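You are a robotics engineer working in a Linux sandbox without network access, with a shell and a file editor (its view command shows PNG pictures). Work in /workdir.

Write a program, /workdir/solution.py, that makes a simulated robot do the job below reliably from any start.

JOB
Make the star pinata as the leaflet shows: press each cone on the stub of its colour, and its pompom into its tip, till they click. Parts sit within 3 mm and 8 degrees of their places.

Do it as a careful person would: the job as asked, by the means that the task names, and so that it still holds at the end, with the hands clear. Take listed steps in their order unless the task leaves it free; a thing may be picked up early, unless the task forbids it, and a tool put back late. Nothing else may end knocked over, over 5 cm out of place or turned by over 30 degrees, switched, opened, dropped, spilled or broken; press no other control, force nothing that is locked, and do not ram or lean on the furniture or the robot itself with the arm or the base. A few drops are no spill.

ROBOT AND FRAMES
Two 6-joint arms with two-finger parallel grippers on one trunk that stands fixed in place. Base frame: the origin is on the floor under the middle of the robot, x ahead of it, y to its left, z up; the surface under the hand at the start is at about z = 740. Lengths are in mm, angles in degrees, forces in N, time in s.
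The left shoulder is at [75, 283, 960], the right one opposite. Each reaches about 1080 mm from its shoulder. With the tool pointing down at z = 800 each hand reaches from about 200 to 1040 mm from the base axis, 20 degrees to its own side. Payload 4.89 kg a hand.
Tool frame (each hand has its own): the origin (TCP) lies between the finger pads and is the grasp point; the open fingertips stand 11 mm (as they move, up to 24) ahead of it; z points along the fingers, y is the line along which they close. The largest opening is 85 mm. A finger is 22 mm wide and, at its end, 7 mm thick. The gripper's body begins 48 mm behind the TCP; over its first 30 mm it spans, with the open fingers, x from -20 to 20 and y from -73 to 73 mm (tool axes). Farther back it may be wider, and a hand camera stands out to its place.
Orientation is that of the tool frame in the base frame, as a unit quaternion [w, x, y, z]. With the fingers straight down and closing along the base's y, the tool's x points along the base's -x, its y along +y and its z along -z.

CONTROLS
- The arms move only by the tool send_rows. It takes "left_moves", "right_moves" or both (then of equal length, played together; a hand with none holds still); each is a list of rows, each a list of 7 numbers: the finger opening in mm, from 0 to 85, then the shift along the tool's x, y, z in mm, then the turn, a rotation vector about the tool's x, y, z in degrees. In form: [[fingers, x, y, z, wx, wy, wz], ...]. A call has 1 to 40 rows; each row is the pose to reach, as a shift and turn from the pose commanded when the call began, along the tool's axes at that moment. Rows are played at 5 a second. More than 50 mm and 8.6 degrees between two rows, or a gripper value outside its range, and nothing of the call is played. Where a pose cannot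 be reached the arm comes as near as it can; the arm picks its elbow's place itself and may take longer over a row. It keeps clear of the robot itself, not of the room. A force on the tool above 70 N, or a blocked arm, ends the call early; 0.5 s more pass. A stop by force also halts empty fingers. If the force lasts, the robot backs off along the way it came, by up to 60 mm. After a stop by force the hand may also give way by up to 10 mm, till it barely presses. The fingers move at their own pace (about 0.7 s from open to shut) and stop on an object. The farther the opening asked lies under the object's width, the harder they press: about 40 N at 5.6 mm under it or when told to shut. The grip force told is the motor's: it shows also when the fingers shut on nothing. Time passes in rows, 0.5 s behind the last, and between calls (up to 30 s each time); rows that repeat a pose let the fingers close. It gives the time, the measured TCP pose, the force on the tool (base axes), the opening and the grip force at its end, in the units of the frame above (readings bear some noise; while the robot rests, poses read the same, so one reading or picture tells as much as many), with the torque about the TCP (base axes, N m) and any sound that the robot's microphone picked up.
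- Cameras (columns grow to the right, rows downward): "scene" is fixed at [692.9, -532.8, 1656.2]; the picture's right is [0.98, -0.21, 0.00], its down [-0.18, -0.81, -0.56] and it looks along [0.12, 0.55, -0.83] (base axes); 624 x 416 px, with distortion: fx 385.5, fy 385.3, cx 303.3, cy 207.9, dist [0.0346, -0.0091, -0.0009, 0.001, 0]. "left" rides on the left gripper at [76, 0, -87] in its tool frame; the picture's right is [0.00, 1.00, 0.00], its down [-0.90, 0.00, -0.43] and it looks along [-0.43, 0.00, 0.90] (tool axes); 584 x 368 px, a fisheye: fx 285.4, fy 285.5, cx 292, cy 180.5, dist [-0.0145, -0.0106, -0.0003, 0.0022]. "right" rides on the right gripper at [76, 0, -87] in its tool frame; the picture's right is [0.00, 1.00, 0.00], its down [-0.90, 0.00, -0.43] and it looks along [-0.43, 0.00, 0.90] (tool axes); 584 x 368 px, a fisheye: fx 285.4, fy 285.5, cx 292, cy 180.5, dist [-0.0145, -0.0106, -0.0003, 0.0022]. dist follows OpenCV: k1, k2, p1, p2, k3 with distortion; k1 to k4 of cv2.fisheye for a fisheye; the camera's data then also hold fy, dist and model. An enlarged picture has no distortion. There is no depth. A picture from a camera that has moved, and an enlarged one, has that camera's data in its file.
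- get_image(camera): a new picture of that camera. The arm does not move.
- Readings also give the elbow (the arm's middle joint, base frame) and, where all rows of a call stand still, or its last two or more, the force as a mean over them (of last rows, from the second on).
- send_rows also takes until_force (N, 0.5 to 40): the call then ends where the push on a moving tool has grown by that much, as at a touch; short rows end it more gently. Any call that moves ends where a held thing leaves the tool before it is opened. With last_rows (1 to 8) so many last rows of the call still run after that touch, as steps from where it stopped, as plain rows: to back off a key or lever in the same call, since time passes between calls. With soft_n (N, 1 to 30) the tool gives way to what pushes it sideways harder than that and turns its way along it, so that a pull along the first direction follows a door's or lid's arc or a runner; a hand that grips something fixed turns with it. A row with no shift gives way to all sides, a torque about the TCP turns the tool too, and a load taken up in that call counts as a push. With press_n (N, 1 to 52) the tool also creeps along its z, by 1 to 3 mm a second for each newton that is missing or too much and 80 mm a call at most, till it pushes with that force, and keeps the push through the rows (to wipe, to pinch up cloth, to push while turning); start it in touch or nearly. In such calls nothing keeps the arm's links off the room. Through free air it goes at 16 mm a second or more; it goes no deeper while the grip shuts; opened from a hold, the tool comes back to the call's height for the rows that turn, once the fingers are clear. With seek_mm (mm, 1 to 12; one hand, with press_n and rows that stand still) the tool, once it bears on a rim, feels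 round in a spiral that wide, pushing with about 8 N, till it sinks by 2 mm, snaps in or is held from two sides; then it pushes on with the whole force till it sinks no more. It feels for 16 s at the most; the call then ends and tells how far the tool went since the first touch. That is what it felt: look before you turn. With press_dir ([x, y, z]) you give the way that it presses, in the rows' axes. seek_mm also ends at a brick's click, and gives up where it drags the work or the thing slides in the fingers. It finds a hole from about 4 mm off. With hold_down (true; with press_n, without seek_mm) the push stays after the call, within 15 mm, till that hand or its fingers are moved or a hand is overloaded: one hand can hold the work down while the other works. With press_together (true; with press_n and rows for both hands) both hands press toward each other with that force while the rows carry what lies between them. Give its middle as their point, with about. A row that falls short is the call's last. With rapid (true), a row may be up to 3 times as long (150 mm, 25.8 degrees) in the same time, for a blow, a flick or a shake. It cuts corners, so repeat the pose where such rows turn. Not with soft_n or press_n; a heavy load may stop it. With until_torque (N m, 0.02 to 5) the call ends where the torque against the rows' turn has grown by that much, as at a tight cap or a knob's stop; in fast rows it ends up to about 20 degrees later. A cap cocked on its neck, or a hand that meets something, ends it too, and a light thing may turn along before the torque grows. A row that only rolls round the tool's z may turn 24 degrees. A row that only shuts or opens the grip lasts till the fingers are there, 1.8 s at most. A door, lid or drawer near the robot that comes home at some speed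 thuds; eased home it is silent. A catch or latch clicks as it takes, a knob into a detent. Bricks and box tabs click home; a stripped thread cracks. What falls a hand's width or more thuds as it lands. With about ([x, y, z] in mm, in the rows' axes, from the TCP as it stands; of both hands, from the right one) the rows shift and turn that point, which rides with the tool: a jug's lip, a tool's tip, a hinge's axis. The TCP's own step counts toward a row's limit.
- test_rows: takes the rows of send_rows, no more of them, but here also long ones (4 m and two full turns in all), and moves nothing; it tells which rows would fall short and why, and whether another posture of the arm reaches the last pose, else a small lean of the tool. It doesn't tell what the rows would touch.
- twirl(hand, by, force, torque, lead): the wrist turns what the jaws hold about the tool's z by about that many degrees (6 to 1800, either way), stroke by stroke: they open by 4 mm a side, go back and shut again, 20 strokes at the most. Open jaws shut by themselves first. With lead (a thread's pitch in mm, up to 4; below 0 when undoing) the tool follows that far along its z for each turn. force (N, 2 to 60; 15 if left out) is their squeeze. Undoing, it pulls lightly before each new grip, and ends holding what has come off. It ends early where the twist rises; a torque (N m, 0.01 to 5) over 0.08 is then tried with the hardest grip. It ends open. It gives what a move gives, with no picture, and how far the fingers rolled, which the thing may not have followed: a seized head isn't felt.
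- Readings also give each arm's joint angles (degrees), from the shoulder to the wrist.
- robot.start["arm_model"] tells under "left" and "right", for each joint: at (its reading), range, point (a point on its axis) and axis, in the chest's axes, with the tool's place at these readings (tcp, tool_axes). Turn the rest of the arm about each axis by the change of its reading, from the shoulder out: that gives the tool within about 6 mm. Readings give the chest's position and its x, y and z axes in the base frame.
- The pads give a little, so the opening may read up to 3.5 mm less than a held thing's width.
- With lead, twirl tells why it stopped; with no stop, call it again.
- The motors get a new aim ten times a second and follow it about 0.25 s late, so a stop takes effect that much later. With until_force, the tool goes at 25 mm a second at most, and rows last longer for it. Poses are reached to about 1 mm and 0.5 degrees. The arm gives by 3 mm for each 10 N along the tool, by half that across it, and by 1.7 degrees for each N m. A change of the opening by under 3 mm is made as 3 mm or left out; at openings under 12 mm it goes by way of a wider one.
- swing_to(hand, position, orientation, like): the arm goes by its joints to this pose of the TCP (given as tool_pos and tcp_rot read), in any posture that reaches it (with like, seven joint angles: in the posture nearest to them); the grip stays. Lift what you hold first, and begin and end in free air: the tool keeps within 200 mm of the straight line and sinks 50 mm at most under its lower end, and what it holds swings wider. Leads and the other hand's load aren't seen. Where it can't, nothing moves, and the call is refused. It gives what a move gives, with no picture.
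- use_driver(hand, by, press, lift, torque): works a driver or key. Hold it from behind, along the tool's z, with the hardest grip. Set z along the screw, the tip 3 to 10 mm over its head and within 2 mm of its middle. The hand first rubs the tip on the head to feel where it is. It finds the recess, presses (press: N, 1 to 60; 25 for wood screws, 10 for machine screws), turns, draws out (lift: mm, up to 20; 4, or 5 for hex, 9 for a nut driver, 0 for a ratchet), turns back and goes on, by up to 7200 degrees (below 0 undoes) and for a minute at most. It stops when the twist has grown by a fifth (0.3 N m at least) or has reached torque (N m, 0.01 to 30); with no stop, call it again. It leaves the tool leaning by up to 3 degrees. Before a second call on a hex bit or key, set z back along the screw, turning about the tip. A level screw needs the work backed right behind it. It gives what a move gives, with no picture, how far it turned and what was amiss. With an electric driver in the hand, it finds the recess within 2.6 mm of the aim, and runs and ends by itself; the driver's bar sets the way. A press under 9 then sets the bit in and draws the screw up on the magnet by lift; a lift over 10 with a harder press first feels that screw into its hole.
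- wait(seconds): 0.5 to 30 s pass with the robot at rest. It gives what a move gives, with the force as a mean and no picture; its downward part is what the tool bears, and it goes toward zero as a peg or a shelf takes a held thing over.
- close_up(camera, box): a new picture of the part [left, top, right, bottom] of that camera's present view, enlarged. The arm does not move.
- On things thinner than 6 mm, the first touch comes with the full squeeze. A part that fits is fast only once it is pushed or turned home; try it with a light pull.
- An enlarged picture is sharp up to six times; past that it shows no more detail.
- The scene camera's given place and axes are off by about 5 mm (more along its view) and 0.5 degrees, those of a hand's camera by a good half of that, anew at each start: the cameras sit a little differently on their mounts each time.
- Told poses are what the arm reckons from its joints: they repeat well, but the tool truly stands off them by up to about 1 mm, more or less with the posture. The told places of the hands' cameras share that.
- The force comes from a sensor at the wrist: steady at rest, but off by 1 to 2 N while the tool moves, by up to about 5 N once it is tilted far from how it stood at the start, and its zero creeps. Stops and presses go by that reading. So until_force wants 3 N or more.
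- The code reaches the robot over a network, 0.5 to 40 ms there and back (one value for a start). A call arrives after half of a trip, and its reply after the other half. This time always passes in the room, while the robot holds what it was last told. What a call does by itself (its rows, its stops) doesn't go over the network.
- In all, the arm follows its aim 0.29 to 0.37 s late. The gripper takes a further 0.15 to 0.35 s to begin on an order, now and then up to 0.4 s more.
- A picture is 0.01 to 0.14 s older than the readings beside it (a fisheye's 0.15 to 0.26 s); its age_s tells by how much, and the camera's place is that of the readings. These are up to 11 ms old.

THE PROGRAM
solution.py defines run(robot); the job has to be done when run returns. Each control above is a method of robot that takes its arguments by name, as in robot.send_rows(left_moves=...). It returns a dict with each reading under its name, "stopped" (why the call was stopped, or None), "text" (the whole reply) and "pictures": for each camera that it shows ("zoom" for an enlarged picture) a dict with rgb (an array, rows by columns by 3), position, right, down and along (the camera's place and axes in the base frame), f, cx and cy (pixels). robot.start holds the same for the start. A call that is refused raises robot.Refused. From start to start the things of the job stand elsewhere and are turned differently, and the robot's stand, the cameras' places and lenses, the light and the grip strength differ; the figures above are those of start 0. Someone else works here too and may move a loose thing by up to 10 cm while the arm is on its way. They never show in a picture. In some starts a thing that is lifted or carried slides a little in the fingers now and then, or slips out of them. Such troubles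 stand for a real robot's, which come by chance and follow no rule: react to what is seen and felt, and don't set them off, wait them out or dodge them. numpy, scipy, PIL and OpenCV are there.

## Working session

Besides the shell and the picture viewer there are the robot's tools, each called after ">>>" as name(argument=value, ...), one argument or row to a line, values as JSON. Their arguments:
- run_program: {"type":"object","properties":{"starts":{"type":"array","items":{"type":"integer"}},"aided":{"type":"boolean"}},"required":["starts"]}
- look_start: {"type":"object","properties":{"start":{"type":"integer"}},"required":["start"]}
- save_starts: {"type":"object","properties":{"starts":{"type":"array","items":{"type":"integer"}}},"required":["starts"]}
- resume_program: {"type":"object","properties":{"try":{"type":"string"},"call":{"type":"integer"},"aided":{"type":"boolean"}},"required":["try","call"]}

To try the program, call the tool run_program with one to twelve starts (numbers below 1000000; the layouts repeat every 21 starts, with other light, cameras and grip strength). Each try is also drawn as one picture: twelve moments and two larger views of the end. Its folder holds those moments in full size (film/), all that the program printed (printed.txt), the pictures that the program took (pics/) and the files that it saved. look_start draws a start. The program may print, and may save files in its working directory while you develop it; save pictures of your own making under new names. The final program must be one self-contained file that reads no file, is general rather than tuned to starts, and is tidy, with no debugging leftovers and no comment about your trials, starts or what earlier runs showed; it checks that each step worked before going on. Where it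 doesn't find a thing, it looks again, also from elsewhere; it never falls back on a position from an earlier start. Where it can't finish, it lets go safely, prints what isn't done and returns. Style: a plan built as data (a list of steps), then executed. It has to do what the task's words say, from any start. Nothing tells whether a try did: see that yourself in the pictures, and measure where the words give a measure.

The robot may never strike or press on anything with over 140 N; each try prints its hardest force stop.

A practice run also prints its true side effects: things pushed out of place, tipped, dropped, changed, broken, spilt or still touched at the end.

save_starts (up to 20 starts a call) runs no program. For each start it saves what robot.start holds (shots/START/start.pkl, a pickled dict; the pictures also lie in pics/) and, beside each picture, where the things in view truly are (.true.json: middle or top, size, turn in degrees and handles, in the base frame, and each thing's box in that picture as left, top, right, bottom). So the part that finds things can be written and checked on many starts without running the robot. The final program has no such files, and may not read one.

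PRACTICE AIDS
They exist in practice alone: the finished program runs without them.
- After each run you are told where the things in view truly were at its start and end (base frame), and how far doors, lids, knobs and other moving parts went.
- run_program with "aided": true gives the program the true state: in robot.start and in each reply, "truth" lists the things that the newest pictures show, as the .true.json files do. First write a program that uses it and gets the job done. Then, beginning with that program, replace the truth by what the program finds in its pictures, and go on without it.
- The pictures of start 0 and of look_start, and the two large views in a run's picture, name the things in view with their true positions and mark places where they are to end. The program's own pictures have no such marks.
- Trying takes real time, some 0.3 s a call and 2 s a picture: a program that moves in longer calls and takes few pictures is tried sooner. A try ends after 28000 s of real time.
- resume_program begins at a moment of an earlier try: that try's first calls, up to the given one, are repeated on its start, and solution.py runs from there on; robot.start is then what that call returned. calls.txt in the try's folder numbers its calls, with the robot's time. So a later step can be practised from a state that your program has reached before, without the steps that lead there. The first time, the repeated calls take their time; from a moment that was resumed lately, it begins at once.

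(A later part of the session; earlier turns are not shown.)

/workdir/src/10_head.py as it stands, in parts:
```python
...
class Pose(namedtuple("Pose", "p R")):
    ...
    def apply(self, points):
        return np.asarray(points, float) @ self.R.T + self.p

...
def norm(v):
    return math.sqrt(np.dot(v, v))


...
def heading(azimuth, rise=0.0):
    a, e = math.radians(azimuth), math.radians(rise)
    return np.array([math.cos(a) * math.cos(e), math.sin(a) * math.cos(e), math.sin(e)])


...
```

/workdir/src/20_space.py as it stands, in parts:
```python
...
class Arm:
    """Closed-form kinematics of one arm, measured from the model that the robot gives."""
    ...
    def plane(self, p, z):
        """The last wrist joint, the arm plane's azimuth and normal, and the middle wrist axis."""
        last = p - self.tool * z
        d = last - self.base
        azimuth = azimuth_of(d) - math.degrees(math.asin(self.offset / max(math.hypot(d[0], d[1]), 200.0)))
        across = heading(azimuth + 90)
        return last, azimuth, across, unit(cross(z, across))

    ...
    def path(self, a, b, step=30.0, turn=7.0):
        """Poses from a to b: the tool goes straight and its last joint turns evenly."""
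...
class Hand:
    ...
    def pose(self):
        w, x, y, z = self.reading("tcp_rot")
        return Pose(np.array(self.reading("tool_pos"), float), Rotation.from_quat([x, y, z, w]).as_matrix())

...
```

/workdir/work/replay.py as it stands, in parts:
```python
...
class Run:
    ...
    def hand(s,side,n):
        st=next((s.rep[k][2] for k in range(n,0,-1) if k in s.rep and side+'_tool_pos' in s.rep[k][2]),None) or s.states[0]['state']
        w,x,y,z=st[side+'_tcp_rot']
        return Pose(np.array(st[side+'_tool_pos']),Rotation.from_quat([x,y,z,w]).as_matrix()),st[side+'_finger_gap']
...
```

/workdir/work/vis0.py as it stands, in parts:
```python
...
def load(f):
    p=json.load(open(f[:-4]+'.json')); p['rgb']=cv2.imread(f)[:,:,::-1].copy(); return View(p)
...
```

```bash
cd /workdir; cat work/log.sh; cat work/replay.py; sed -n 655,740p runs/031_start2/printed.txt | cut -c1-230
```

```text
#!/bin/bash
# log.sh run [from-step-regex] : compact log
cut -c1-${W:-270} runs/$1/printed.txt | grep -v "close_up\|pot_likeness" | sed 's/; the commanded pose.*//; s/stopped in row \([0-9]*\) ([a-z]* hand): the force on the tool changed by as much as was asked/TOUCH \1/' | awk -v a="${2:-====}" -v b="${3:-NEVER}" '$0~a{p=1} $0~b{p=0} p'
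exec(open('/workdir/work/lib.py').read())
import os
def unplain(x):
    if isinstance(x, tuple) and len(x) == 3 and isinstance(x[0], str) and x[0] == "__pose": return Pose(x[1], x[2])
    if isinstance(x, dict): return {k: unplain(v) for k, v in x.items()}
    if type(x) in (list, tuple): return type(x)(unplain(v) for v in x)
    return x
class Run:
    def __init__(s,name):
        s.dir=f'/workdir/runs/{name}'
        s.rep={n:(nm,a,r) for n,nm,a,r in pickle.load(open(s.dir+'/replies.pkl','rb'))}
        s.pic=dict(zip([n for n in sorted(s.rep) if s.rep[n][0]=='close_up'][::-1],sorted(glob.glob(s.dir+'/pics/*_zoom.png'),key=lambda f:int(os.path.basename(f).split('_')[0]))[::-1]))
        s.states=[unplain(pickle.load(open(f,'rb'))) for f in sorted(glob.glob(s.dir+'/state_*.pkl'))]
        s.err={k:h['mount_error'] for k,h in s.states[-1]['hands'].items()}
        s.notes=unplain(pickle.load(open(s.dir+'/notes.pkl','rb'))) if os.path.exists(s.dir+'/notes.pkl') else []
    def hand(s,side,n):
        st=next((s.rep[k][2] for k in range(n,0,-1) if k in s.rep and side+'_tool_pos' in s.rep[k][2]),None) or s.states[0]['state']
        w,x,y,z=st[side+'_tcp_rot']
        return Pose(np.array(st[side+'_tool_pos']),Rotation.from_quat([x,y,z,w]).as_matrix()),st[side+'_finger_gap']
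    def view(s,n,target=None):
        nm,a,r=s.rep[n]; side=a['camera']
        v=View(dict(r['pictures']['zoom'],rgb=cv2.imread(s.pic[n])[...,::-1]),side,s.err[side]); v.n=n
        for q in ('left','right'):
            pose,gap=s.hand(q,n); v.hide(pose,finger_boxes(gap)+BODY_BOXES[:1 if q==side else 4])
        return v
    def truth(s,n,name):
        for k in range(n,0,-1):
            for t in (s.rep[k][2].get('truth',[]) if k in s.rep else []):
                if t['name']==name: return t
    def state(s,n): return [x for x in s.states if x['n']<n][-1]
def show_edges(v,pieces,reach=1.2):
    im=draw(v,[p.points for p in pieces if not p.seam])
    for i in range(len(pieces)):
        h=v.edges(pieces,i,reach)
        if h:
            for e in h[4]: cv2.circle(im,tuple(np.round(e).astype(int)),2,(0,0,255),-1)
    return im

def offline(R,n):
    """A Maker with the state of the step that holds call n and the hands as at call n."""
    snap=copy.deepcopy(R.state(n)); state=dict(snap['state'])
    for k in sorted(R.rep):
        if snap['n']<k<=n: state.update({q:v for q,v in R.rep[k][2].items() if q not in('pictures','truth','text')})
    for h in snap['hands'].values(): h['lens']['rgb']=np.zeros(h['lens']['rgb'],np.uint8)
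    class P:
        start=dict(snap['state'],pictures={s:h['lens'] for s,h in snap['hands'].items()}); Refused=RuntimeError
    m=Maker(P()); vars(m.world).update(snap['world']); vars(m).update(snap['maker'])
    for side,h in snap['hands'].items(): vars(m.rig.hands[side]).update(h)
    m.rig.state.update(state)
    t=R.truth(n,'papered pinata pot')
    if t: m.world.pot=pot_pose(t['centre'][0],t['centre'][1],t['yaw']+120,m.world.height)
    return m
  #348 t683 R 3 rows  -> [ 719.7 -110.9  926.4] F[0.2 0.1 0.3] gap 25.9/30 of 17.0
  #349 close_up right
  #350 close_up left
    like (0.90, None) taker (0.76, 0.94)
  = measure seat [-0.4 -0.5 20.2] lean 0.3 peg [-0.2 -0.5 -7. ] moved [ 0.4 -0.  -0.3] 0.4 | orange pompom mid [ 717.7 -105.1  905.8] az -102 tilt 65 [truth #350 [ 718. -106.  905.] tilt 65 yaw 38.0] | pot [749.6  50.1 830.9] yaw 
  #351 t685 R 2 rows  -> [ 719.7 -110.8  926.3] F[0.1 0.4 0.5] gap 25.9/30 of 17.0
  #352 t688 R 10 rows {'until_force': 5} -> [723.4 -93.3 919.5] F[ 0.3 -1.4  0.4] gap 25.9/30 of 17.0 stopped in row 10 (right hand): the force on the tool changed by as much as was asked; the commanded pose now lies on the row's 
  #353 close_up right
  #354 close_up left
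    like (0.81, None) taker (0.64, 0.74)
  = way_left 2.2 pot [750.   51.4 830.8] yaw 138.4 [truth #354 [749.  52. 812.] tilt 0 yaw 139.0] (0.6s)
  press (pompom, orange) right 2.18
    #355 t694 L 23 rows  -> [782.9 212.8 907.9] F[-0.5 -3.5 -1.3] gap 0.0/24 of 0.0
    #356 t696 L 6 rows {'until_force': 3} -> [782.3 206.3 904.5] F[-1.1 -2.1 -0.4] gap 0.0/20 of 0.0
    #357 t697 L 2 rows  -> [782.1 206.3 904.5] F[-1.2  5.2  3.8] gap 0.0/20 of 0.0
    #357 t697 R 2 rows  -> [723.8 -93.  919.4] F[-1.  -8.8  4.8] gap 25.9/30 of 17.0
    #358 t698 L 2 rows  -> [782.2 206.2 904.5] F[-0.4  9.9  5.6] gap 0.0/20 of 0.0 heard: snap
    #358 t698 R 2 rows  -> [723.7 -91.9 918.2] F[ -2.7 -12.7   6.1] gap 25.9/30 of 17.0 heard: snap
    #359 t699 L 3 rows  -> [782.4 206.2 904.5] F[-1.   0.2  1.7] gap 0.0/20 of 0.0
    #359 t699 R 3 rows  -> [723.4 -92.1 918.1] F[ 0.9 -1.1  0.2] gap 25.9/30 of 17.0
    #360 t700 L 2 rows  -> [788.4 240.5 921. ] F[-1.4 -3.9 -1. ] gap 0.0/24 of 0.0
  #361 t702 R 2 rows  -> [723.5 -92.2 918.2] F[ 1.  -0.1  0.5] gap 37.8/0 of 37.9
  #362 t704 R 6 rows  -> [731.1 -90.5 962.8] F[0.1 0.2 0.2] gap 37.8/0 of 37.9
check (pompom, orange) right
  #363 close_up right
  = fit_joint (6.29, 1.41, 9.47) pot moved [-0.6 -0.4  0. ]
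    like (0.84) taker (0.64)
==== step 12 ('fit', 'pompom', 'blue') after call 363 wall 11:27:23
present (pompom, blue) right
  #364 t708 R 17 rows  -> [ 498.7 -399.3 1100.7] F[ 0.7 -0.3  0.2] gap 37.8/0 of 37.9
  hold left 149.25
    = find_route None (1.0s)
    #365 t710 R 2 rows  -> [ 500.3 -400.7 1099.5] F[-0.2 -0.6  0.4] gap 37.8/0 of 37.9
    = find_route None (1.0s)
fit pompom blue: the left hand finds no clear way
recover
  #366 t715 L 17 rows  -> [ 500.4  399.4 1101.5] F[-0.4  0.  -0.1] gap 0.0/24 of 0.0
  survey
    #367 t718 L 13 rows  -> [ 728.9  128.4 1147.8] F[-0.8  1.   0.4] gap 84.8/0 of 85.0
    #368 close_up left
    #369 t721 L 11 rows  -> [ 729.8  399.5 1151.1] F[-0.1  0.6  0.3] gap 84.8/0 of 85.0
    #370 close_up left
    #371 t725 R 13 rows  -> [ 730.5 -130.  1149. ] F[-0.3 -0.9  0.1] gap 85.1/0 of 85.0
    #372 close_up right
    #373 t728 R 11 rows  -> [ 730.1 -400.  1150.7] F[ 0.1 -0.3  0.2] gap 85.1/0 of 85.0
    #374 close_up right
    = notice [749.6  50.9 830.3] yaw 138.7 [truth #374 [749.  52. 812.] tilt 0 yaw 139.0]
        blue pompom mid [ 864.2 -196.8  769.8] az -89 tilt 0 [truth #374 [ 865. -195.  768.] tilt 0 yaw -90.0]
        red pompom mid [ 800.  -196.4  770.2] az -45 tilt 0 [truth #374 [ 800. -195.  768.] tilt 0 yaw -90.0]
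        purple pompom mid [ 907.7 -349.9  747.3] az 69 tilt 0 [truth #374 [ 909. -342.  750.] tilt 66 yaw 92.0]
        pink pompom mid [ 812.5 -399.6  744.7] az -43 tilt 0 [truth #374 [ 818. -401.  749.] tilt 66 yaw -42.0]
        green pompom mid [ 748.8 -390.2  744.8] az -161 tilt 0 [truth #374 [ 754. -393.  750.] tilt 66 yaw -25.0]
        yellow pompom mid [ 675.4 -392.8  743.5] az 34 tilt 0 [truth #374 [ 669. -391.  750.] tilt 66 yaw 172.0]
        cone board <[810.1 352.7 749. ] z az 0.0 tilt 0.0 x az 1.5> [truth #374 [809. 355. 744.] tilt 0 yaw -88.0]
        pompom board <[ 800.4 -260.8  762. ] z az 0.0 tilt 0.0 x az 0.0> [truth #354 [ 800. -260.  751.] tilt 0 yaw -90.0]
        leaflet <[1070.5  -12.3  868.6] z az -1.7 tilt 30.0 x az 88.3> (2.6s)
present (pompom, blue) right
  hold left 149.35
    #375 t734 L 13 rows  -> [ 750.    50.8 1008.7] F[-1.2  1.  -0.1] gap 57.9/0 of 57.7
    #376 close_up left
    = pot_likeness 0.93 (0.0s)
    = locate_pot [749.8  51.8 830.3] yaw 138.7 [truth #376 [749.  52. 812.] tilt 0 yaw 139.0] (0.1s)
    #377 t737 L 16 rows {'until_force': 7} -> [749.5  51.8 938.9] F[-0.9  0.4  1.3] gap 57.9/0 of 57.7
    #378 t739 L 2 rows  -> [749.5  51.7 939. ] F[-1.   0.7  0.8] gap 39.0/15 of 34.7
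  #379 t743 L 13 rows  -> [749.4  51.2 939.1] F[-1.   0.8  0.1] gap 39.0/14 of 34.7
  #380 close_up left
  = pot_likeness 0.94 (0.0s)
  = locate_pot [749.3  51.4 830.3] yaw -160.3 [truth #380 [749.  51. 812.] tilt 0 yaw -160.0] (0.1s)
  #381 t744 L 2 rows  -> [749.4  51.2 939.1] F[-1.4  0.8  0.1] gap 57.9/0 of 57.7
  #382 t746 L 5 rows  -> [ 749.5   51.2 1008.6] F[-1.6  0.9 -0.7] gap 57.9/0 of 57.7
  watch (pompom, blue) right
    #383 t748 L 10 rows  -> [ 630.4  -52.  1020.7] F[-0.2  0.8  0.2] gap 80.0/0 of 80.0
fetch (pompom, blue) right
  #384 t752 R 13 rows  -> [ 851.6 -199.   877.2] F[-0.7 -1.2  0.4] gap 80.3/0 of 80.0
  #385 close_up right
  = locate 1/1 views blue pompom mid [ 865.1 -195.9  768.6] az 0 tilt 0 [truth #385 [ 865. -195.  768.] tilt 0 yaw -90.0] like (0.96) (0.3s)
  = choose_grasp Grasp(cost 1.8 <[ 856.  -198.3  793.3] z az 15.0 tilt 152.0 x az -165.0> open 37 direct True) load <[ 0.  0. 20.] z az -180.0 tilt 152.0 x az 0.0> (3.1s)
  #386 t757 R 7 rows  -> [ 835.4 -204.   832.9] F[ 0.4 -2.4  0.9] gap 37.1/0 of 37.0
  #387 close_up right
  = locate 2/2 views blue pompom mid [ 865.  -195.9  768.8] az 0 tilt 0 [truth #387 [ 865. -195.  768.] tilt 0 yaw -90.0] like (0.96, 0.96) (0.7s)
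  = choose_grasp Grasp(cost 1.8 <[ 855.9 -198.3  793.5] z az 15.0 tilt 152.0 x az -165.0> open 37 direct True) load <[ 0.  0. 20.] z az -180.0 tilt 152.0 x az 0.0> (0.5s)
  #388 t759 R 1 rows  -> [ 835.4 -204.   833. ] F[ 0.5 -2.3  0.8] gap 37.1/0 of 37.0
  take (pompom, blue) right Grasp(cost 1.8 <[ 855.9 -198.3  793.5] z az 15.0 tilt 152.0 x az -165.0> open 37 direct True)
    #389 t762 R 10 rows {'until_force': 5} -> [ 856.1 -197.4  793.6] F[ 0.2 -2.4  0.7] gap 37.1/0 of 37.0
    #390 t764 R 2 rows  -> [ 856.1 -197.7  793.8] F[ 0.3 -2.   0.7] gap 25.6/29 of 17.0
    #391 t766 R 5 rows  -> [ 856.  -197.9  833.2] F[-0.1 -2.1 -0.4] gap 25.6/29 of 17.0
```

```bash
cd /workdir; cat work/lib.py; cat > work/t22.py <<'EOF'
exec(open('/workdir/work/replay.py').read())
np.set_printoptions(precision=0,suppress=True,linewidth=200)
def parts(arm,pose):
    last, azimuth, across, link = arm.plane(pose.p, pose.z)
    joints, middle = arm.joints(pose), last - arm.wrist * link
    elbow = arm.base + arm.elbow_offset * across + arm.upper * heading(azimuth, 90 - joints[1])
    first = middle + (arm.elbow_offset - arm.offset) * across
    return dict(fore=(elbow,first),w1=(first,middle),w2=(middle,last),tool=(last,pose.p-100*pose.z),cam=(pose.apply([80,0,-98]),)*2,fing=(pose.apply([0,-45,-60]),pose.apply([0,45,-60])),tip=(pose.p,pose.p-60*pose.z))
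def seg(a,b):
    A=np.linspace(*a,25);B=np.linspace(*b,25); d=np.linalg.norm(A[:,None]-B,axis=2); i,j=np.unravel_index(d.argmin(),d.shape); return d.min(),i/24,j/24
for name in sorted(glob.glob('runs/0[23]*')):
    name=os.path.basename(name)
    if not os.path.exists(f'runs/{name}/replies.pkl'): continue
    R=Run(name) if glob.glob(f'runs/{name}/state_*') else None
    if not R: continue
    st=R.states[0]['state']
    if 'arm_model' not in st: continue
    arms={s:Arm(st,s) for s in ('left','right')}
    for n,(nm,a,r) in R.rep.items():
        if 'would meet' in r['text']:
            P={s:parts(arms[s],R.hand(s,n)[0]) for s in arms}
            ds=sorted((seg(P['left'][k],P['right'][q]),k,q) for k in P['left'] for q in P['right'])
            print(name,n,[(k,q,round(d[0]),round(d[1],1),round(d[2],1)) for d,k,q in ds[:3]], re.search('meet.*?degrees',r['text'])[0][5:])
print(arms['left'].__dict__)
EOF
sed -i '1a import re' work/t22.py; python work/t22.py
```

```text
import pickle,sys,time,glob
_src=''.join(open(f).read() for f in sorted(glob.glob('/workdir/src/*.py')))
exec(compile(_src,'solution','exec'))
D=pickle.load(open('/workdir/runs/011_start0/data.pkl','rb'))
ERR={'left':np.zeros(6),'right':np.zeros(6)}
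def mk(s):
    v=View(s['pic'],s['side'],ERR[s['side']])
    for side,(pose,gap) in s['poses'].items():
        v.hide(Pose(*pose),finger_boxes(gap)+BODY_BOXES[:1 if side==s['side'] else 4])
    return v
def draw(v,bodies,col=(255,255,255)):
    im=(v.rgb[...,::-1]*255).astype(np.uint8).copy()
    im[v.hidden>0]//=2
    for pts in bodies:
        h=cv2.convexHull(np.clip(v.project(pts),-1e4,1e4).astype(np.float32))
        cv2.polylines(im,[np.round(h*8).astype(np.int32)],True,col,1,cv2.LINE_AA,3)
    return im
def sheet(ims,cols,name='/workdir/work/t.png',size=None):
    if size: ims=[cv2.resize(i,(size,size),interpolation=cv2.INTER_AREA) for i in ims]
    ims=list(ims)
    while len(ims)%cols: ims.append(np.zeros_like(ims[0]))
    cv2.imwrite(name,np.vstack([np.hstack(ims[i:i+cols]) for i in range(0,len(ims),cols)]))
np.set_printoptions(precision=2,suppress=True,linewidth=170)
import json
def truth(s):
    T={}
    for c in ['scene','left','right']:
        for t in json.load(open(f'/workdir/shots/{s}/pics/000_{c}.true.json'))['things']: T[t['name']]=t
    return T
def start_views(s):
    st=pickle.load(open(f'/workdir/shots/{s}/start.pkl','rb')); out=[]
    for side in ('left','right'):
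        p=st['pictures'][side]; f=330.; W,H=1100,700; c=(W/2,H/2-60)
        K=np.array([[p['f'],0,p['cx']],[0,p['fy'],p['cy']],[0,0,1]])
        # a virtual camera that looks 15 degrees further ahead
        Rv=spin([-14,0,0]); cam=camera_pose(p); 
        m1,m2=cv2.fisheye.initUndistortRectifyMap(K,np.array(p['dist'],float),Rv.T,np.array([[f,0,c[0]],[0,f,c[1]],[0,0,1]]),(W,H),cv2.CV_32FC1)
        R=cam.R@Rv
        v=View(dict(rgb=cv2.remap(p['rgb'],m1,m2,cv2.INTER_CUBIC),position=p['position'],right=R[:,0],down=R[:,1],along=R[:,2],f=f,cx=c[0],cy=c[1]),side,np.zeros(6))
        v.hidden[cv2.remap(np.ones(p['rgb'].shape[:2],np.uint8),m1,m2,cv2.INTER_NEAREST)==0]=1
        w,x,y,z=st[side+'_tcp_rot']
        v.hide(Pose(np.array(st[side+'_tool_pos']),Rotation.from_quat([x,y,z,w]).as_matrix()),finger_boxes(85)+BODY_BOXES[:1])
        out.append(v)
    return out
029_start0 328 [('tool', 'fore', 170, np.float64(0.0), np.float64(0.3)), ('w2', 'fore', 170, np.float64(1.0), np.float64(0.3)), ('fing', 'w2', 186, np.float64(0.0), np.float64(0.0))] the other arm; short by 18.0 mm and 4.0 degrees
031_start1 341 [('tip', 'w2', 147, np.float64(0.0), np.float64(0.0)), ('tip', 'w1', 147, np.float64(0.0), np.float64(1.0)), ('fing', 'w2', 162, np.float64(0.2), np.float64(0.0))] the other arm; short by 7.0 mm and 0.0 degrees
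031_start1 359 [('tip', 'w2', 204, np.float64(0.0), np.float64(0.0)), ('tip', 'w1', 204, np.float64(0.0), np.float64(1.0)), ('fing', 'w2', 221, np.float64(0.3), np.float64(0.0))] the other arm; short by 3.0 mm and 0.0 degrees
031_start1 377 [('tip', 'w2', 86, np.float64(0.0), np.float64(0.0)), ('tip', 'w1', 86, np.float64(0.0), np.float64(1.0)), ('fing', 'w2', 112, np.float64(0.5), np.float64(0.0))] the other arm; short by 3.0 mm and 0.0 degrees
031_start1 394 [('tip', 'w2', 89, np.float64(0.0), np.float64(0.0)), ('tip', 'w1', 89, np.float64(0.0), np.float64(1.0)), ('fing', 'w2', 114, np.float64(0.5), np.float64(0.0))] the other arm; short by 7.0 mm and 0.0 degrees
031_start3 341 [('fing', 'w2', 199, np.float64(1.0), np.float64(0.0)), ('fing', 'w1', 199, np.float64(1.0), np.float64(1.0)), ('tip', 'cam', 218, np.float64(0.0), np.float64(0.0))] the other arm; short by 20.0 mm and 1.0 degrees
031_start3 353 [('fing', 'w2', 199, np.float64(1.0), np.float64(0.0)), ('fing', 'w1', 199, np.float64(1.0), np.float64(1.0)), ('tip', 'cam', 219, np.float64(0.0), np.float64(0.0))] the other arm; short by 23.0 mm and 1.0 degrees
031_start3 365 [('fing', 'w2', 200, np.float64(1.0), np.float64(0.0)), ('fing', 'w1', 200, np.float64(1.0), np.float64(1.0)), ('tip', 'cam', 219, np.float64(0.0), np.float64(0.0))] the other arm; short by 21.0 mm and 1.0 degrees
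031_start3 377 [('fing', 'w2', 197, np.float64(1.0), np.float64(0.0)), ('fing', 'w1', 197, np.float64(1.0), np.float64(1.0)), ('tip', 'cam', 215, np.float64(0.0), np.float64(0.0))] the other arm; short by 18.0 mm and 1.0 degrees
031_start5 401 [('tool', 'fore', 297, np.float64(0.0), np.float64(0.0)), ('w2', 'fore', 297, np.float64(1.0), np.float64(0.0)), ('fing', 'w2', 357, np.float64(1.0), np.float64(0.0))] the other arm; short by 4.0 mm and 0.0 degrees
031_start5 415 [('tool', 'fore', 299, np.float64(0.0), np.float64(0.0)), ('w2', 'fore', 299, np.float64(1.0), np.float64(0.0)), ('fing', 'w2', 352, np.float64(1.0), np.float64(0.0))] the other arm; short by 5.0 mm and 5.0 degrees
031_start5 417 [('tool', 'fore', 299, np.float64(0.0), np.float64(0.0)), ('w2', 'fore', 299, np.float64(1.0), np.float64(0.0)), ('fing', 'w2', 352, np.float64(1.0), np.float64(0.0))] the other arm; short by 3.0 mm and 4.0 degrees
031_start5 418 [('tool', 'fore', 299, np.float64(0.0), np.float64(0.0)), ('w2', 'fore', 299, np.float64(1.0), np.float64(0.0)), ('fing', 'w2', 352, np.float64(1.0), np.float64(0.0))] the other arm; short by 5.0 mm and 1.0 degrees
031_start5 432 [('tool', 'fore', 297, np.float64(0.0), np.float64(0.0)), ('w2', 'fore', 297, np.float64(1.0), np.float64(0.0)), ('fing', 'w2', 353, np.float64(1.0), np.float64(0.0))] the other arm; short by 4.0 mm and 5.0 degrees
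031_start5 434 [('tool', 'fore', 297, np.float64(0.0), np.float64(0.0)), ('w2', 'fore', 297, np.float64(1.0), np.float64(0.0)), ('fing', 'w2', 353, np.float64(1.0), np.float64(0.0))] the other arm; short by 4.0 mm and 5.0 degrees
031_start5 435 [('tool', 'fore', 297, np.float64(0.0), np.float64(0.0)), ('w2', 'fore', 297, np.float64(1.0), np.float64(0.0)), ('fing', 'w2', 353, np.float64(1.0), np.float64(0.0))] the other arm; short by 4.0 mm and 0.0 degrees
031_start5 449 [('tool', 'fore', 297, np.float64(0.0), np.float64(0.0)), ('w2', 'fore', 297, np.float64(1.0), np.float64(0.0)), ('fing', 'w2', 343, np.float64(1.0), np.float64(0.0))] the other arm; short by 3.0 mm and 4.0 degrees
031_start5 451 [('tool', 'fore', 296, np.float64(0.0), np.float64(0.0)), ('w2', 'fore', 296, np.float64(1.0), np.float64(0.0)), ('fing', 'w2', 343, np.float64(1.0), np.float64(0.0))] the other arm; short by 4.0 mm and 4.0 degrees
031_start5 452 [('tool', 'fore', 296, np.float64(0.0), np.float64(0.0)), ('w2', 'fore', 296, np.float64(1.0), np.float64(0.0)), ('fing', 'w2', 343, np.float64(1.0), np.float64(0.0))] the other arm; short by 5.0 mm and 1.0 degrees
031_start7 112 [('fing', 'tip', 133, np.float64(0.0), np.float64(0.0)), ('w2', 'fing', 139, np.float64(0.0), np.float64(0.0)), ('w1', 'fing', 139, np.float64(1.0), np.float64(0.0))] the other arm; short by 19.0 mm and 0.0 degrees
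031_start7 200 [('fing', 'tip', 129, np.float64(0.0), np.float64(0.0)), ('fore', 'tool', 140, np.float64(0.4), np.float64(0.3)), ('fore', 'w2', 143, np.float64(0.3), np.float64(1.0))] the other arm; short by 20.0 mm and 0.0 degrees
031_start7 231 [('fing', 'tip', 131, np.float64(0.0), np.float64(0.0)), ('w2', 'fing', 140, np.float64(0.0), np.float64(0.0)), ('w1', 'fing', 140, np.float64(1.0), np.float64(0.0))] the other arm; short by 20.0 mm and 0.0 degrees
031_start7 262 [('fing', 'tip', 132, np.float64(0.0), np.float64(0.0)), ('w2', 'fing', 139, np.float64(0.0), np.float64(0.0)), ('w1', 'fing', 139, np.float64(1.0), np.float64(0.0))] the other arm; short by 22.0 mm and 0.0 degrees
031_start7 293 [('fing', 'tip', 133, np.float64(0.0), np.float64(0.0)), ('w2', 'fing', 138, np.float64(0.0), np.float64(0.0)), ('w1', 'fing', 138, np.float64(1.0), np.float64(0.0))] the other arm; short by 16.0 mm and 0.0 degrees
031_start8 172 [('fing', 'tip', 143, np.float64(0.0), np.float64(0.0)), ('fore', 'tool', 152, np.float64(0.4), np.float64(0.4)), ('w2', 'fing', 155, np.float64(0.0), np.float64(0.0))] the other arm; short by 12.0 mm and 0.0 degrees
031_start9 322 [('tip', 'fing', 136, np.float64(0.0), np.float64(0.0)), ('fing', 'w2', 143, np.float64(1.0), np.float64(0.0)), ('fing', 'w1', 143, np.float64(1.0), np.float64(1.0))] the other arm; short by 18.0 mm and 0.0 degrees
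031_start9 323 [('tip', 'fing', 136, np.float64(0.0), np.float64(0.0)), ('fing', 'w2', 142, np.float64(1.0), np.float64(0.0)), ('fing', 'w1', 142, np.float64(1.0), np.float64(1.0))] the other arm; short by 9.0 mm and 1.0 degrees
031_start9 324 [('tip', 'fing', 136, np.float64(0.0), np.float64(0.0)), ('fing', 'w2', 142, np.float64(1.0), np.float64(0.0)), ('fing', 'w1', 142, np.float64(1.0), np.float64(1.0))] the other arm; short by 12.0 mm and 1.0 degrees
031_start9 325 [('tip', 'fing', 136, np.float64(0.0), np.float64(0.0)), ('fing', 'w2', 142, np.float64(1.0), np.float64(0.0)), ('fing', 'w1', 142, np.float64(1.0), np.float64(1.0))] the other arm; short by 12.0 mm and 1.0 degrees
031_start9 326 [('tip', 'fing', 136, np.float64(0.0), np.float64(0.0)), ('fing', 'w2', 142, np.float64(1.0), np.float64(0.0)), ('fing', 'w1', 142, np.float64(1.0), np.float64(1.0))] the other arm; short by 12.0 mm and 1.0 degrees
031_start9 327 [('tip', 'fing', 136, np.float64(0.0), np.float64(0.0)), ('fing', 'w2', 142, np.float64(1.0), np.float64(0.0)), ('fing', 'w1', 142, np.float64(1.0), np.float64(1.0))] the other arm; short by 12.0 mm and 1.0 degrees
{'side': 1.0, 'base': array([ 60., 420., 960.]), 'upper': 425.0260229911619, 'fore': 391.97604564714226, 'elbow_offset': np.float64(-7.001380000000021), 'offset': np.float64(-134.00457999999995), 'wrist': np.float64(100.01798999999997), 'tool': np.float64(242.05321)}
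```

```bash
cd /workdir; python - <<'EOF'
import re
s=open('work/t22.py').read()
s=s.replace("return dict(fore=","return dict(up=(arm.base+0*across,arm.base+arm.upper * heading(azimuth, 90 - joints[1])),fore=")
s=s.replace("(k,q,round(d[0]),round(d[1],1),round(d[2],1))","(k,q,round(d[0]),float(round(d[1],1)),float(round(d[2],1)))")
s=s.replace("            print(name,n,","            print('   elbows',[np.array(r[s+'_elbow'])-P[s]['fore'][0] for s in arms], [np.array(r[s+'_joint angles']) for s in arms])\n            print(name,n,")
open('work/t22.py','w').write(s)
EOF
python work/t22.py | cut -c1-220; python - <<'EOF'
import pickle,numpy as np
st=pickle.load(open('/workdir/shots/0/start.pkl','rb'))
for k,v in st['arm_model']['left'].items(): print(k,v)
EOF
```

```text
   elbows [array([0., 0., 1.]), array([-0., -0.,  0.])] [array([ 53.,  48.,   0.,  62., 108., 149.,  31.]), array([ -3.,  44.,   0.,  78., 126.,  93.,  58.])]
029_start0 328 [('tool', 'fore', 170, 0.0, 0.3), ('w2', 'fore', 170, 1.0, 0.3), ('fing', 'w2', 186, 0.0, 0.0)] the other arm; short by 18.0 mm and 4.0 degrees
   elbows [array([-0., -0.,  0.]), array([-0., -0., -0.])] [array([ 45.,  34.,   0.,  86., 149., 130., -37.]), array([  5.,  48.,   0.,  85., 160.,  85.,  -9.])]
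031_start1 341 [('tip', 'w2', 147, 0.0, 0.0), ('tip', 'w1', 147, 0.0, 1.0), ('fing', 'w2', 162, 0.2, 0.0)] the other arm; short by 7.0 mm and 0.0 degrees
   elbows [array([-0., -1.,  0.]), array([-0.,  0., -0.])] [array([ 45.,  34.,   0.,  86., 149., 130., -38.]), array([  0.,  50.,   0.,  80., 152.,  71., -41.])]
031_start1 359 [('tip', 'w2', 204, 0.0, 0.0), ('tip', 'w1', 204, 0.0, 1.0), ('fing', 'w2', 221, 0.3, 0.0)] the other arm; short by 3.0 mm and 0.0 degrees
   elbows [array([0., 1., 0.]), array([0., 0., 1.])] [array([ 45.,  34.,   0.,  86., 149., 130., -37.]), array([ 10.,  48.,   0.,  82., 155., 102.,  23.])]
031_start1 377 [('tip', 'w2', 86, 0.0, 0.0), ('tip', 'w1', 86, 0.0, 1.0), ('fing', 'w2', 112, 0.5, 0.0)] the other arm; short by 3.0 mm and 0.0 degrees
   elbows [array([0., 0., 0.]), array([0., 0., 0.])] [array([ 45.,  34.,   0.,  86., 150., 130., -38.]), array([ 10.,  48.,   0.,  82., 156., 101.,  23.])]
031_start1 394 [('tip', 'w2', 89, 0.0, 0.0), ('tip', 'w1', 89, 0.0, 1.0), ('fing', 'w2', 114, 0.5, 0.0)] the other arm; short by 7.0 mm and 0.0 degrees
   elbows [array([-0., -0., -0.]), array([-0.,  1.,  0.])] [array([ 46.,  36.,   0.,  83., 149., 131., -38.]), array([  3.,  46.,   0.,  61., 119.,  88.,  -9.])]
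031_start3 341 [('fing', 'w2', 199, 1.0, 0.0), ('fing', 'w1', 199, 1.0, 1.0), ('tip', 'cam', 218, 0.0, 0.0)] the other arm; short by 20.0 mm and 1.0 degrees
   elbows [array([-0.,  0.,  1.]), array([-0., -0.,  0.])] [array([ 46.,  36.,   0.,  83., 148., 130., -38.]), array([  3.,  46.,   0.,  61., 119.,  88.,  -9.])]
031_start3 353 [('fing', 'w2', 199, 1.0, 0.0), ('fing', 'w1', 199, 1.0, 1.0), ('tip', 'cam', 219, 0.0, 0.0)] the other arm; short by 23.0 mm and 1.0 degrees
   elbows [array([1., 0., 0.]), array([ 0., -0.,  1.])] [array([ 46.,  36.,   0.,  84., 149., 131., -38.]), array([  3.,  46.,   0.,  62., 119.,  88.,  -9.])]
031_start3 365 [('fing', 'w2', 200, 1.0, 0.0), ('fing', 'w1', 200, 1.0, 1.0), ('tip', 'cam', 219, 0.0, 0.0)] the other arm; short by 21.0 mm and 1.0 degrees
   elbows [array([-1.,  0.,  0.]), array([-1., -0., -0.])] [array([ 46.,  37.,   0.,  83., 148., 131., -38.]), array([  3.,  47.,   0.,  61., 118.,  88.,  -9.])]
031_start3 377 [('fing', 'w2', 197, 1.0, 0.0), ('fing', 'w1', 197, 1.0, 1.0), ('tip', 'cam', 215, 0.0, 0.0)] the other arm; short by 18.0 mm and 1.0 degrees
   elbows [array([-0.,  0.,  0.]), array([-1.,  0.,  0.])] [array([ 50.,  45.,   0.,  68., 138., 134., -35.]), array([-20.,  51.,   0.,  65., 117.,  90.,  36.])]
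031_start5 401 [('tool', 'up', 294, 0.0, 0.8), ('w2', 'up', 294, 1.0, 0.8), ('tool', 'fore', 297, 0.0, 0.0)] the other arm; short by 4.0 mm and 0.0 degrees
   elbows [array([ 1., -1.,  0.]), array([-0., -0., -0.])] [array([ 50.,  45.,   0.,  67., 137., 134., -35.]), array([-20.,  49.,   0.,  67., 118.,  89.,  27.])]
031_start5 415 [('tool', 'up', 297, 0.0, 0.8), ('w2', 'up', 297, 1.0, 0.8), ('tool', 'fore', 299, 0.0, 0.0)] the other arm; short by 5.0 mm and 5.0 degrees
   elbows [array([ 1., -1.,  0.]), array([-0., -0., -0.])] [array([ 50.,  45.,   0.,  67., 137., 134., -35.]), array([-20.,  49.,   0.,  67., 118.,  89.,  27.])]
031_start5 417 [('tool', 'up', 297, 0.0, 0.8), ('w2', 'up', 297, 1.0, 0.8), ('tool', 'fore', 299, 0.0, 0.0)] the other arm; short by 3.0 mm and 4.0 degrees
   elbows [array([ 1., -1.,  0.]), array([-0., -0., -0.])] [array([ 50.,  45.,   0.,  67., 137., 134., -35.]), array([-20.,  49.,   0.,  67., 118.,  89.,  27.])]
031_start5 418 [('tool', 'up', 297, 0.0, 0.8), ('w2', 'up', 297, 1.0, 0.8), ('tool', 'fore', 299, 0.0, 0.0)] the other arm; short by 5.0 mm and 1.0 degrees
   elbows [array([ 0.,  0., -0.]), array([ 0.,  0., -1.])] [array([ 50.,  45.,   0.,  68., 138., 134., -35.]), array([-20.,  50.,   0.,  66., 118.,  90.,  31.])]
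031_start5 432 [('tool', 'up', 295, 0.0, 0.8), ('w2', 'up', 295, 1.0, 0.8), ('tool', 'fore', 297, 0.0, 0.0)] the other arm; short by 4.0 mm and 5.0 degrees
   elbows [array([ 0.,  0., -0.]), array([0., 0., 0.])] [array([ 50.,  45.,   0.,  68., 138., 134., -35.]), array([-20.,  50.,   0.,  66., 118.,  90.,  31.])]
031_start5 434 [('tool', 'up', 295, 0.0, 0.8), ('w2', 'up', 295, 1.0, 0.8), ('tool', 'fore', 297, 0.0, 0.0)] the other arm; short by 4.0 mm and 5.0 degrees
   elbows [array([ 0.,  0., -0.]), array([-0.,  0., -0.])] [array([ 50.,  45.,   0.,  68., 138., 134., -35.]), array([-20.,  50.,   0.,  66., 118.,  90.,  31.])]
031_start5 435 [('tool', 'up', 295, 0.0, 0.8), ('w2', 'up', 295, 1.0, 0.8), ('tool', 'fore', 297, 0.0, 0.0)] the other arm; short by 4.0 mm and 0.0 degrees
   elbows [array([-0., -1.,  0.]), array([ 0.,  1., -0.])] [array([ 50.,  45.,   0.,  68., 138., 134., -35.]), array([-20.,  48.,   0.,  70., 122.,  90.,  26.])]
031_start5 449 [('tool', 'up', 295, 0.0, 0.8), ('w2', 'up', 295, 1.0, 0.8), ('tool', 'fore', 297, 0.0, 0.0)] the other arm; short by 3.0 mm and 4.0 degrees
   elbows [array([-0., -0.,  0.]), array([ 0.,  0., -0.])] [array([ 50.,  45.,   0.,  68., 138., 134., -35.]), array([-19.,  48.,   0.,  69., 121.,  91.,  27.])]
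031_start5 451 [('tool', 'up', 294, 0.0, 0.8), ('w2', 'up', 294, 1.0, 0.8), ('tool', 'fore', 296, 0.0, 0.0)] the other arm; short by 4.0 mm and 4.0 degrees
   elbows [array([-0., -0.,  0.]), array([ 0.,  0., -0.])] [array([ 50.,  45.,   0.,  68., 138., 134., -35.]), array([-19.,  48.,   0.,  69., 121.,  91.,  27.])]
031_start5 452 [('tool', 'up', 294, 0.0, 0.8), ('w2', 'up', 294, 1.0, 0.8), ('tool', 'fore', 296, 0.0, 0.0)] the other arm; short by 5.0 mm and 1.0 degrees
   elbows [array([-1., -0.,  0.]), array([-0., -0.,  0.])] [array([ 15.,  50.,   0.,  55.,  87., 104., -59.]), array([ 44.,  33.,   0.,  80., 138., 116.,   4.])]
031_start7 112 [('fing', 'tip', 133, 0.0, 0.0), ('w2', 'fing', 139, 0.0, 0.0), ('w1', 'fing', 139, 1.0, 0.0)] the other arm; short by 19.0 mm and 0.0 degrees
   elbows [array([-0.,  1.,  0.]), array([-0.,  0.,  0.])] [array([ 16.,  50.,   0.,  53.,  84., 104., -58.]), array([ 44.,  33.,   0.,  80., 138., 116.,   5.])]
031_start7 200 [('fing', 'tip', 129, 0.0, 0.0), ('fore', 'tool', 140, 0.4, 0.3), ('fore', 'w2', 143, 0.3, 1.0)] the other arm; short by 20.0 mm and 0.0 degrees
   elbows [array([-0., -0.,  0.]), array([-0.,  0.,  1.])] [array([ 16.,  50.,   0.,  55.,  85., 105., -57.]), array([ 44.,  33.,   0.,  81., 139., 116.,   4.])]
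031_start7 231 [('fing', 'tip', 131, 0.0, 0.0), ('w2', 'fing', 140, 0.0, 0.0), ('w1', 'fing', 140, 1.0, 0.0)] the other arm; short by 20.0 mm and 0.0 degrees
   elbows [array([0., 0., 0.]), array([-0.,  0., -0.])] [array([ 16.,  50.,   0.,  55.,  86., 104., -58.]), array([ 44.,  33.,   0.,  80., 138., 116.,   5.])]
031_start7 262 [('fing', 'tip', 132, 0.0, 0.0), ('w2', 'fing', 139, 0.0, 0.0), ('w1', 'fing', 139, 1.0, 0.0)] the other arm; short by 22.0 mm and 0.0 degrees
   elbows [array([ 1.,  0., -1.]), array([0., 0., 0.])] [array([ 15.,  49.,   0.,  56.,  87., 104., -58.]), array([ 44.,  33.,   0.,  81., 138., 116.,   4.])]
031_start7 293 [('fing', 'tip', 133, 0.0, 0.0), ('w2', 'fing', 138, 0.0, 0.0), ('w1', 'fing', 138, 1.0, 0.0)] the other arm; short by 16.0 mm and 0.0 degrees
   elbows [array([-0.,  0.,  0.]), array([0., 0., 0.])] [array([ 17.,  52.,   0.,  49.,  82., 104., -58.]), array([ 44.,  30.,   0.,  84., 140., 116.,   5.])]
031_start8 172 [('fing', 'tip', 143, 0.0, 0.0), ('fore', 'tool', 152, 0.4, 0.4), ('w2', 'fing', 155, 0.0, 0.0)] the other arm; short by 12.0 mm and 0.0 degrees
   elbows [array([0., 0., 0.]), array([1., 1., 0.])] [array([ 54.,  41.,   0.,  70., 134., 136., -32.]), array([  7.,  37.,   0.,  72., 101.,  88.,  99.])]
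031_start9 322 [('tip', 'fing', 136, 0.0, 0.0), ('fing', 'w2', 143, 1.0, 0.0), ('fing', 'w1', 143, 1.0, 1.0)] the other arm; short by 18.0 mm and 0.0 degrees
   elbows [array([ 0., -0., -0.]), array([1., 1., 0.])] [array([ 54.,  41.,   0.,  71., 134., 135., -32.]), array([  7.,  37.,   0.,  72., 101.,  88.,  99.])]
031_start9 323 [('tip', 'fing', 136, 0.0, 0.0), ('fing', 'w2', 142, 1.0, 0.0), ('fing', 'w1', 142, 1.0, 1.0)] the other arm; short by 9.0 mm and 1.0 degrees
   elbows [array([ 0., -0., -0.]), array([1., 1., 0.])] [array([ 54.,  41.,   0.,  71., 134., 135., -32.]), array([  7.,  37.,   0.,  72., 101.,  88.,  99.])]
031_start9 324 [('tip', 'fing', 136, 0.0, 0.0), ('fing', 'w2', 142, 1.0, 0.0), ('fing', 'w1', 142, 1.0, 1.0)] the other arm; short by 12.0 mm and 1.0 degrees
   elbows [array([ 0., -0., -0.]), array([1., 1., 0.])] [array([ 54.,  41.,   0.,  71., 134., 135., -32.]), array([  7.,  37.,   0.,  72., 101.,  88.,  99.])]
031_start9 325 [('tip', 'fing', 136, 0.0, 0.0), ('fing', 'w2', 142, 1.0, 0.0), ('fing', 'w1', 142, 1.0, 1.0)] the other arm; short by 12.0 mm and 1.0 degrees
   elbows [array([ 0., -0., -0.]), array([1., 0., 0.])] [array([ 54.,  41.,   0.,  71., 134., 135., -32.]), array([  7.,  37.,   0.,  72., 101.,  88.,  99.])]
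031_start9 326 [('tip', 'fing', 136, 0.0, 0.0), ('fing', 'w2', 142, 1.0, 0.0), ('fing', 'w1', 142, 1.0, 1.0)] the other arm; short by 12.0 mm and 1.0 degrees
   elbows [array([ 0., -0., -0.]), array([1., 0., 0.])] [array([ 54.,  41.,   0.,  71., 134., 135., -32.]), array([  7.,  37.,   0.,  72., 101.,  88.,  99.])]
031_start9 327 [('tip', 'fing', 136, 0.0, 0.0), ('fing', 'w2', 142, 1.0, 0.0), ('fing', 'w1', 142, 1.0, 1.0)] the other arm; short by 12.0 mm and 1.0 degrees
{'side': 1.0, 'base': array([ 60., 420., 960.]), 'upper': 425.0260229911619, 'fore': 391.97604564714226, 'elbow_offset': np.float64(-7.001380000000021), 'offset': np.float64(-134.00457999999995), 'wrist': np.float64(100.
at [-6.2, 1.73, 0.0, 90.81, 92.54, 89.98, -6.17]
range [[-170.0, 170.0], [-95.0, 112.0], [0.0, 0.0], [2.0, 164.0], [-66.0, 273.0], [-170.0, 170.0], [-175.0, 175.0]]
point [[60.0, 420.0, 0.0], [74.9, 282.8, 0.0], [74.9, 282.8, 0.0], [73.5, 414.4, 424.8], [462.9, 456.7, 407.4], [476.6, 330.5, 407.4], [576.0, 341.2, 307.4]]
axis [[0.0, 0.0, -1.0], [-0.108, 0.9942, 0.0], [0.0, 0.0, 0.0], [-0.108, 0.9942, 0.0], [0.108, -0.9942, 0.0], [0.9942, 0.108, 0.0], [0.0, 0.0003, 1.0]]
slides [False, False, False, False, False, False, False]
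tcp [576.0, 341.2, 165.4]
tool_axes [[-1.0, -0.0004, 0.0], [-0.0004, 1.0, -0.0003], [0.0, -0.0003, -1.0]]
```

```bash
cd /workdir; python - <<'EOF'
s=open('work/t22.py').read()
s=s.replace("up=(arm.base+0*across,arm.base+arm.upper * heading(azimuth, 90 - joints[1])),","up=(arm.base-138*arm.side*across,arm.base-138*arm.side*across+arm.upper * heading(azimuth, 90 - joints[1])),el=(elbow,elbow-131*arm.side*across),")
s='\n'.join(l for l in s.split('\n') if 'elbows' not in l)
open('work/t22.py','w').write(s)
EOF
python work/t22.py | cut -c1-220
```

```text
029_start0 328 [('w2', 'up', 130, 0.3, 0.8), ('w1', 'up', 132, 1.0, 0.8), ('tool', 'up', 146, 0.0, 0.8)] the other arm; short by 18.0 mm and 4.0 degrees
031_start1 341 [('tip', 'w2', 147, 0.0, 0.0), ('tip', 'w1', 147, 0.0, 1.0), ('tool', 'el', 159, 0.0, 1.0)] the other arm; short by 7.0 mm and 0.0 degrees
031_start1 359 [('tool', 'el', 164, 0.0, 1.0), ('w2', 'el', 164, 1.0, 1.0), ('tool', 'up', 164, 0.0, 1.0)] the other arm; short by 3.0 mm and 0.0 degrees
031_start1 377 [('tip', 'w2', 86, 0.0, 0.0), ('tip', 'w1', 86, 0.0, 1.0), ('fing', 'w2', 112, 0.5, 0.0)] the other arm; short by 3.0 mm and 0.0 degrees
031_start1 394 [('tip', 'w2', 89, 0.0, 0.0), ('tip', 'w1', 89, 0.0, 1.0), ('fing', 'w2', 114, 0.5, 0.0)] the other arm; short by 7.0 mm and 0.0 degrees
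031_start3 341 [('tool', 'up', 161, 0.0, 1.0), ('w2', 'up', 161, 1.0, 1.0), ('tool', 'el', 161, 0.0, 1.0)] the other arm; short by 20.0 mm and 1.0 degrees
031_start3 353 [('tool', 'up', 161, 0.0, 1.0), ('w2', 'up', 161, 1.0, 1.0), ('tool', 'el', 161, 0.0, 1.0)] the other arm; short by 23.0 mm and 1.0 degrees
031_start3 365 [('tool', 'up', 162, 0.0, 1.0), ('w2', 'up', 162, 1.0, 1.0), ('tool', 'el', 162, 0.0, 1.0)] the other arm; short by 21.0 mm and 1.0 degrees
031_start3 377 [('tool', 'up', 158, 0.0, 1.0), ('w2', 'up', 158, 1.0, 1.0), ('tool', 'el', 158, 0.0, 1.0)] the other arm; short by 18.0 mm and 1.0 degrees
031_start5 401 [('tool', 'up', 158, 0.0, 0.8), ('w2', 'up', 158, 1.0, 0.8), ('tool', 'el', 175, 0.0, 1.0)] the other arm; short by 4.0 mm and 0.0 degrees
031_start5 415 [('tool', 'up', 162, 0.0, 0.8), ('w2', 'up', 162, 1.0, 0.8), ('tool', 'el', 178, 0.0, 1.0)] the other arm; short by 5.0 mm and 5.0 degrees
031_start5 417 [('tool', 'up', 162, 0.0, 0.8), ('w2', 'up', 162, 1.0, 0.8), ('tool', 'el', 177, 0.0, 1.0)] the other arm; short by 3.0 mm and 4.0 degrees
031_start5 418 [('tool', 'up', 162, 0.0, 0.8), ('w2', 'up', 162, 1.0, 0.8), ('tool', 'el', 177, 0.0, 1.0)] the other arm; short by 5.0 mm and 1.0 degrees
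031_start5 432 [('tool', 'up', 159, 0.0, 0.8), ('w2', 'up', 159, 1.0, 0.8), ('tool', 'el', 176, 0.0, 1.0)] the other arm; short by 4.0 mm and 5.0 degrees
031_start5 434 [('tool', 'up', 159, 0.0, 0.8), ('w2', 'up', 159, 1.0, 0.8), ('tool', 'el', 176, 0.0, 1.0)] the other arm; short by 4.0 mm and 5.0 degrees
031_start5 435 [('tool', 'up', 159, 0.0, 0.8), ('w2', 'up', 159, 1.0, 0.8), ('tool', 'el', 176, 0.0, 1.0)] the other arm; short by 4.0 mm and 0.0 degrees
031_start5 449 [('tool', 'up', 161, 0.0, 0.8), ('w2', 'up', 161, 1.0, 0.8), ('tool', 'el', 178, 0.0, 1.0)] the other arm; short by 3.0 mm and 4.0 degrees
031_start5 451 [('tool', 'up', 159, 0.0, 0.8), ('w2', 'up', 159, 1.0, 0.8), ('tool', 'el', 176, 0.0, 1.0)] the other arm; short by 4.0 mm and 4.0 degrees
031_start5 452 [('tool', 'up', 159, 0.0, 0.8), ('w2', 'up', 159, 1.0, 0.8), ('tool', 'el', 176, 0.0, 1.0)] the other arm; short by 5.0 mm and 1.0 degrees
031_start7 112 [('el', 'w2', 128, 1.0, 0.7), ('up', 'w2', 128, 1.0, 0.7), ('el', 'tool', 132, 1.0, 0.0)] the other arm; short by 19.0 mm and 0.0 degrees
031_start7 200 [('el', 'w2', 125, 1.0, 0.6), ('up', 'w2', 125, 1.0, 0.6), ('fing', 'tip', 129, 0.0, 0.0)] the other arm; short by 20.0 mm and 0.0 degrees
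031_start7 231 [('el', 'w2', 126, 1.0, 0.7), ('up', 'w2', 126, 1.0, 0.7), ('el', 'tool', 130, 1.0, 0.0)] the other arm; short by 20.0 mm and 0.0 degrees
031_start7 262 [('el', 'w2', 126, 1.0, 0.7), ('up', 'w2', 126, 1.0, 0.7), ('el', 'tool', 130, 1.0, 0.0)] the other arm; short by 22.0 mm and 0.0 degrees
031_start7 293 [('el', 'w2', 129, 1.0, 0.7), ('up', 'w2', 129, 1.0, 0.7), ('fing', 'tip', 133, 0.0, 0.0)] the other arm; short by 16.0 mm and 0.0 degrees
031_start8 172 [('el', 'w2', 118, 1.0, 0.7), ('up', 'w2', 118, 1.0, 0.7), ('el', 'tool', 121, 1.0, 0.0)] the other arm; short by 12.0 mm and 0.0 degrees
031_start9 322 [('tip', 'fing', 136, 0.0, 0.0), ('w2', 'up', 140, 0.6, 0.8), ('fing', 'w2', 143, 1.0, 0.0)] the other arm; short by 18.0 mm and 0.0 degrees
031_start9 323 [('tip', 'fing', 136, 0.0, 0.0), ('w2', 'up', 141, 0.6, 0.8), ('fing', 'w2', 142, 1.0, 0.0)] the other arm; short by 9.0 mm and 1.0 degrees
031_start9 324 [('tip', 'fing', 136, 0.0, 0.0), ('w2', 'up', 140, 0.6, 0.8), ('fing', 'w2', 142, 1.0, 0.0)] the other arm; short by 12.0 mm and 1.0 degrees
031_start9 325 [('tip', 'fing', 136, 0.0, 0.0), ('w2', 'up', 140, 0.6, 0.8), ('fing', 'w2', 142, 1.0, 0.0)] the other arm; short by 12.0 mm and 1.0 degrees
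031_start9 326 [('tip', 'fing', 136, 0.0, 0.0), ('w2', 'up', 140, 0.6, 0.8), ('fing', 'w2', 142, 1.0, 0.0)] the other arm; short by 12.0 mm and 1.0 degrees
031_start9 327 [('tip', 'fing', 136, 0.0, 0.0), ('w2', 'up', 140, 0.6, 0.8), ('fing', 'w2', 142, 1.0, 0.0)] the other arm; short by 12.0 mm and 1.0 degrees
{'side': 1.0, 'base': array([ 60., 420., 960.]), 'upper': 425.0260229911619, 'fore': 391.97604564714226, 'elbow_offset': np.float64(-7.001380000000021), 'offset': np.float64(-134.00457999999995), 'wrist': np.float64(100.
```

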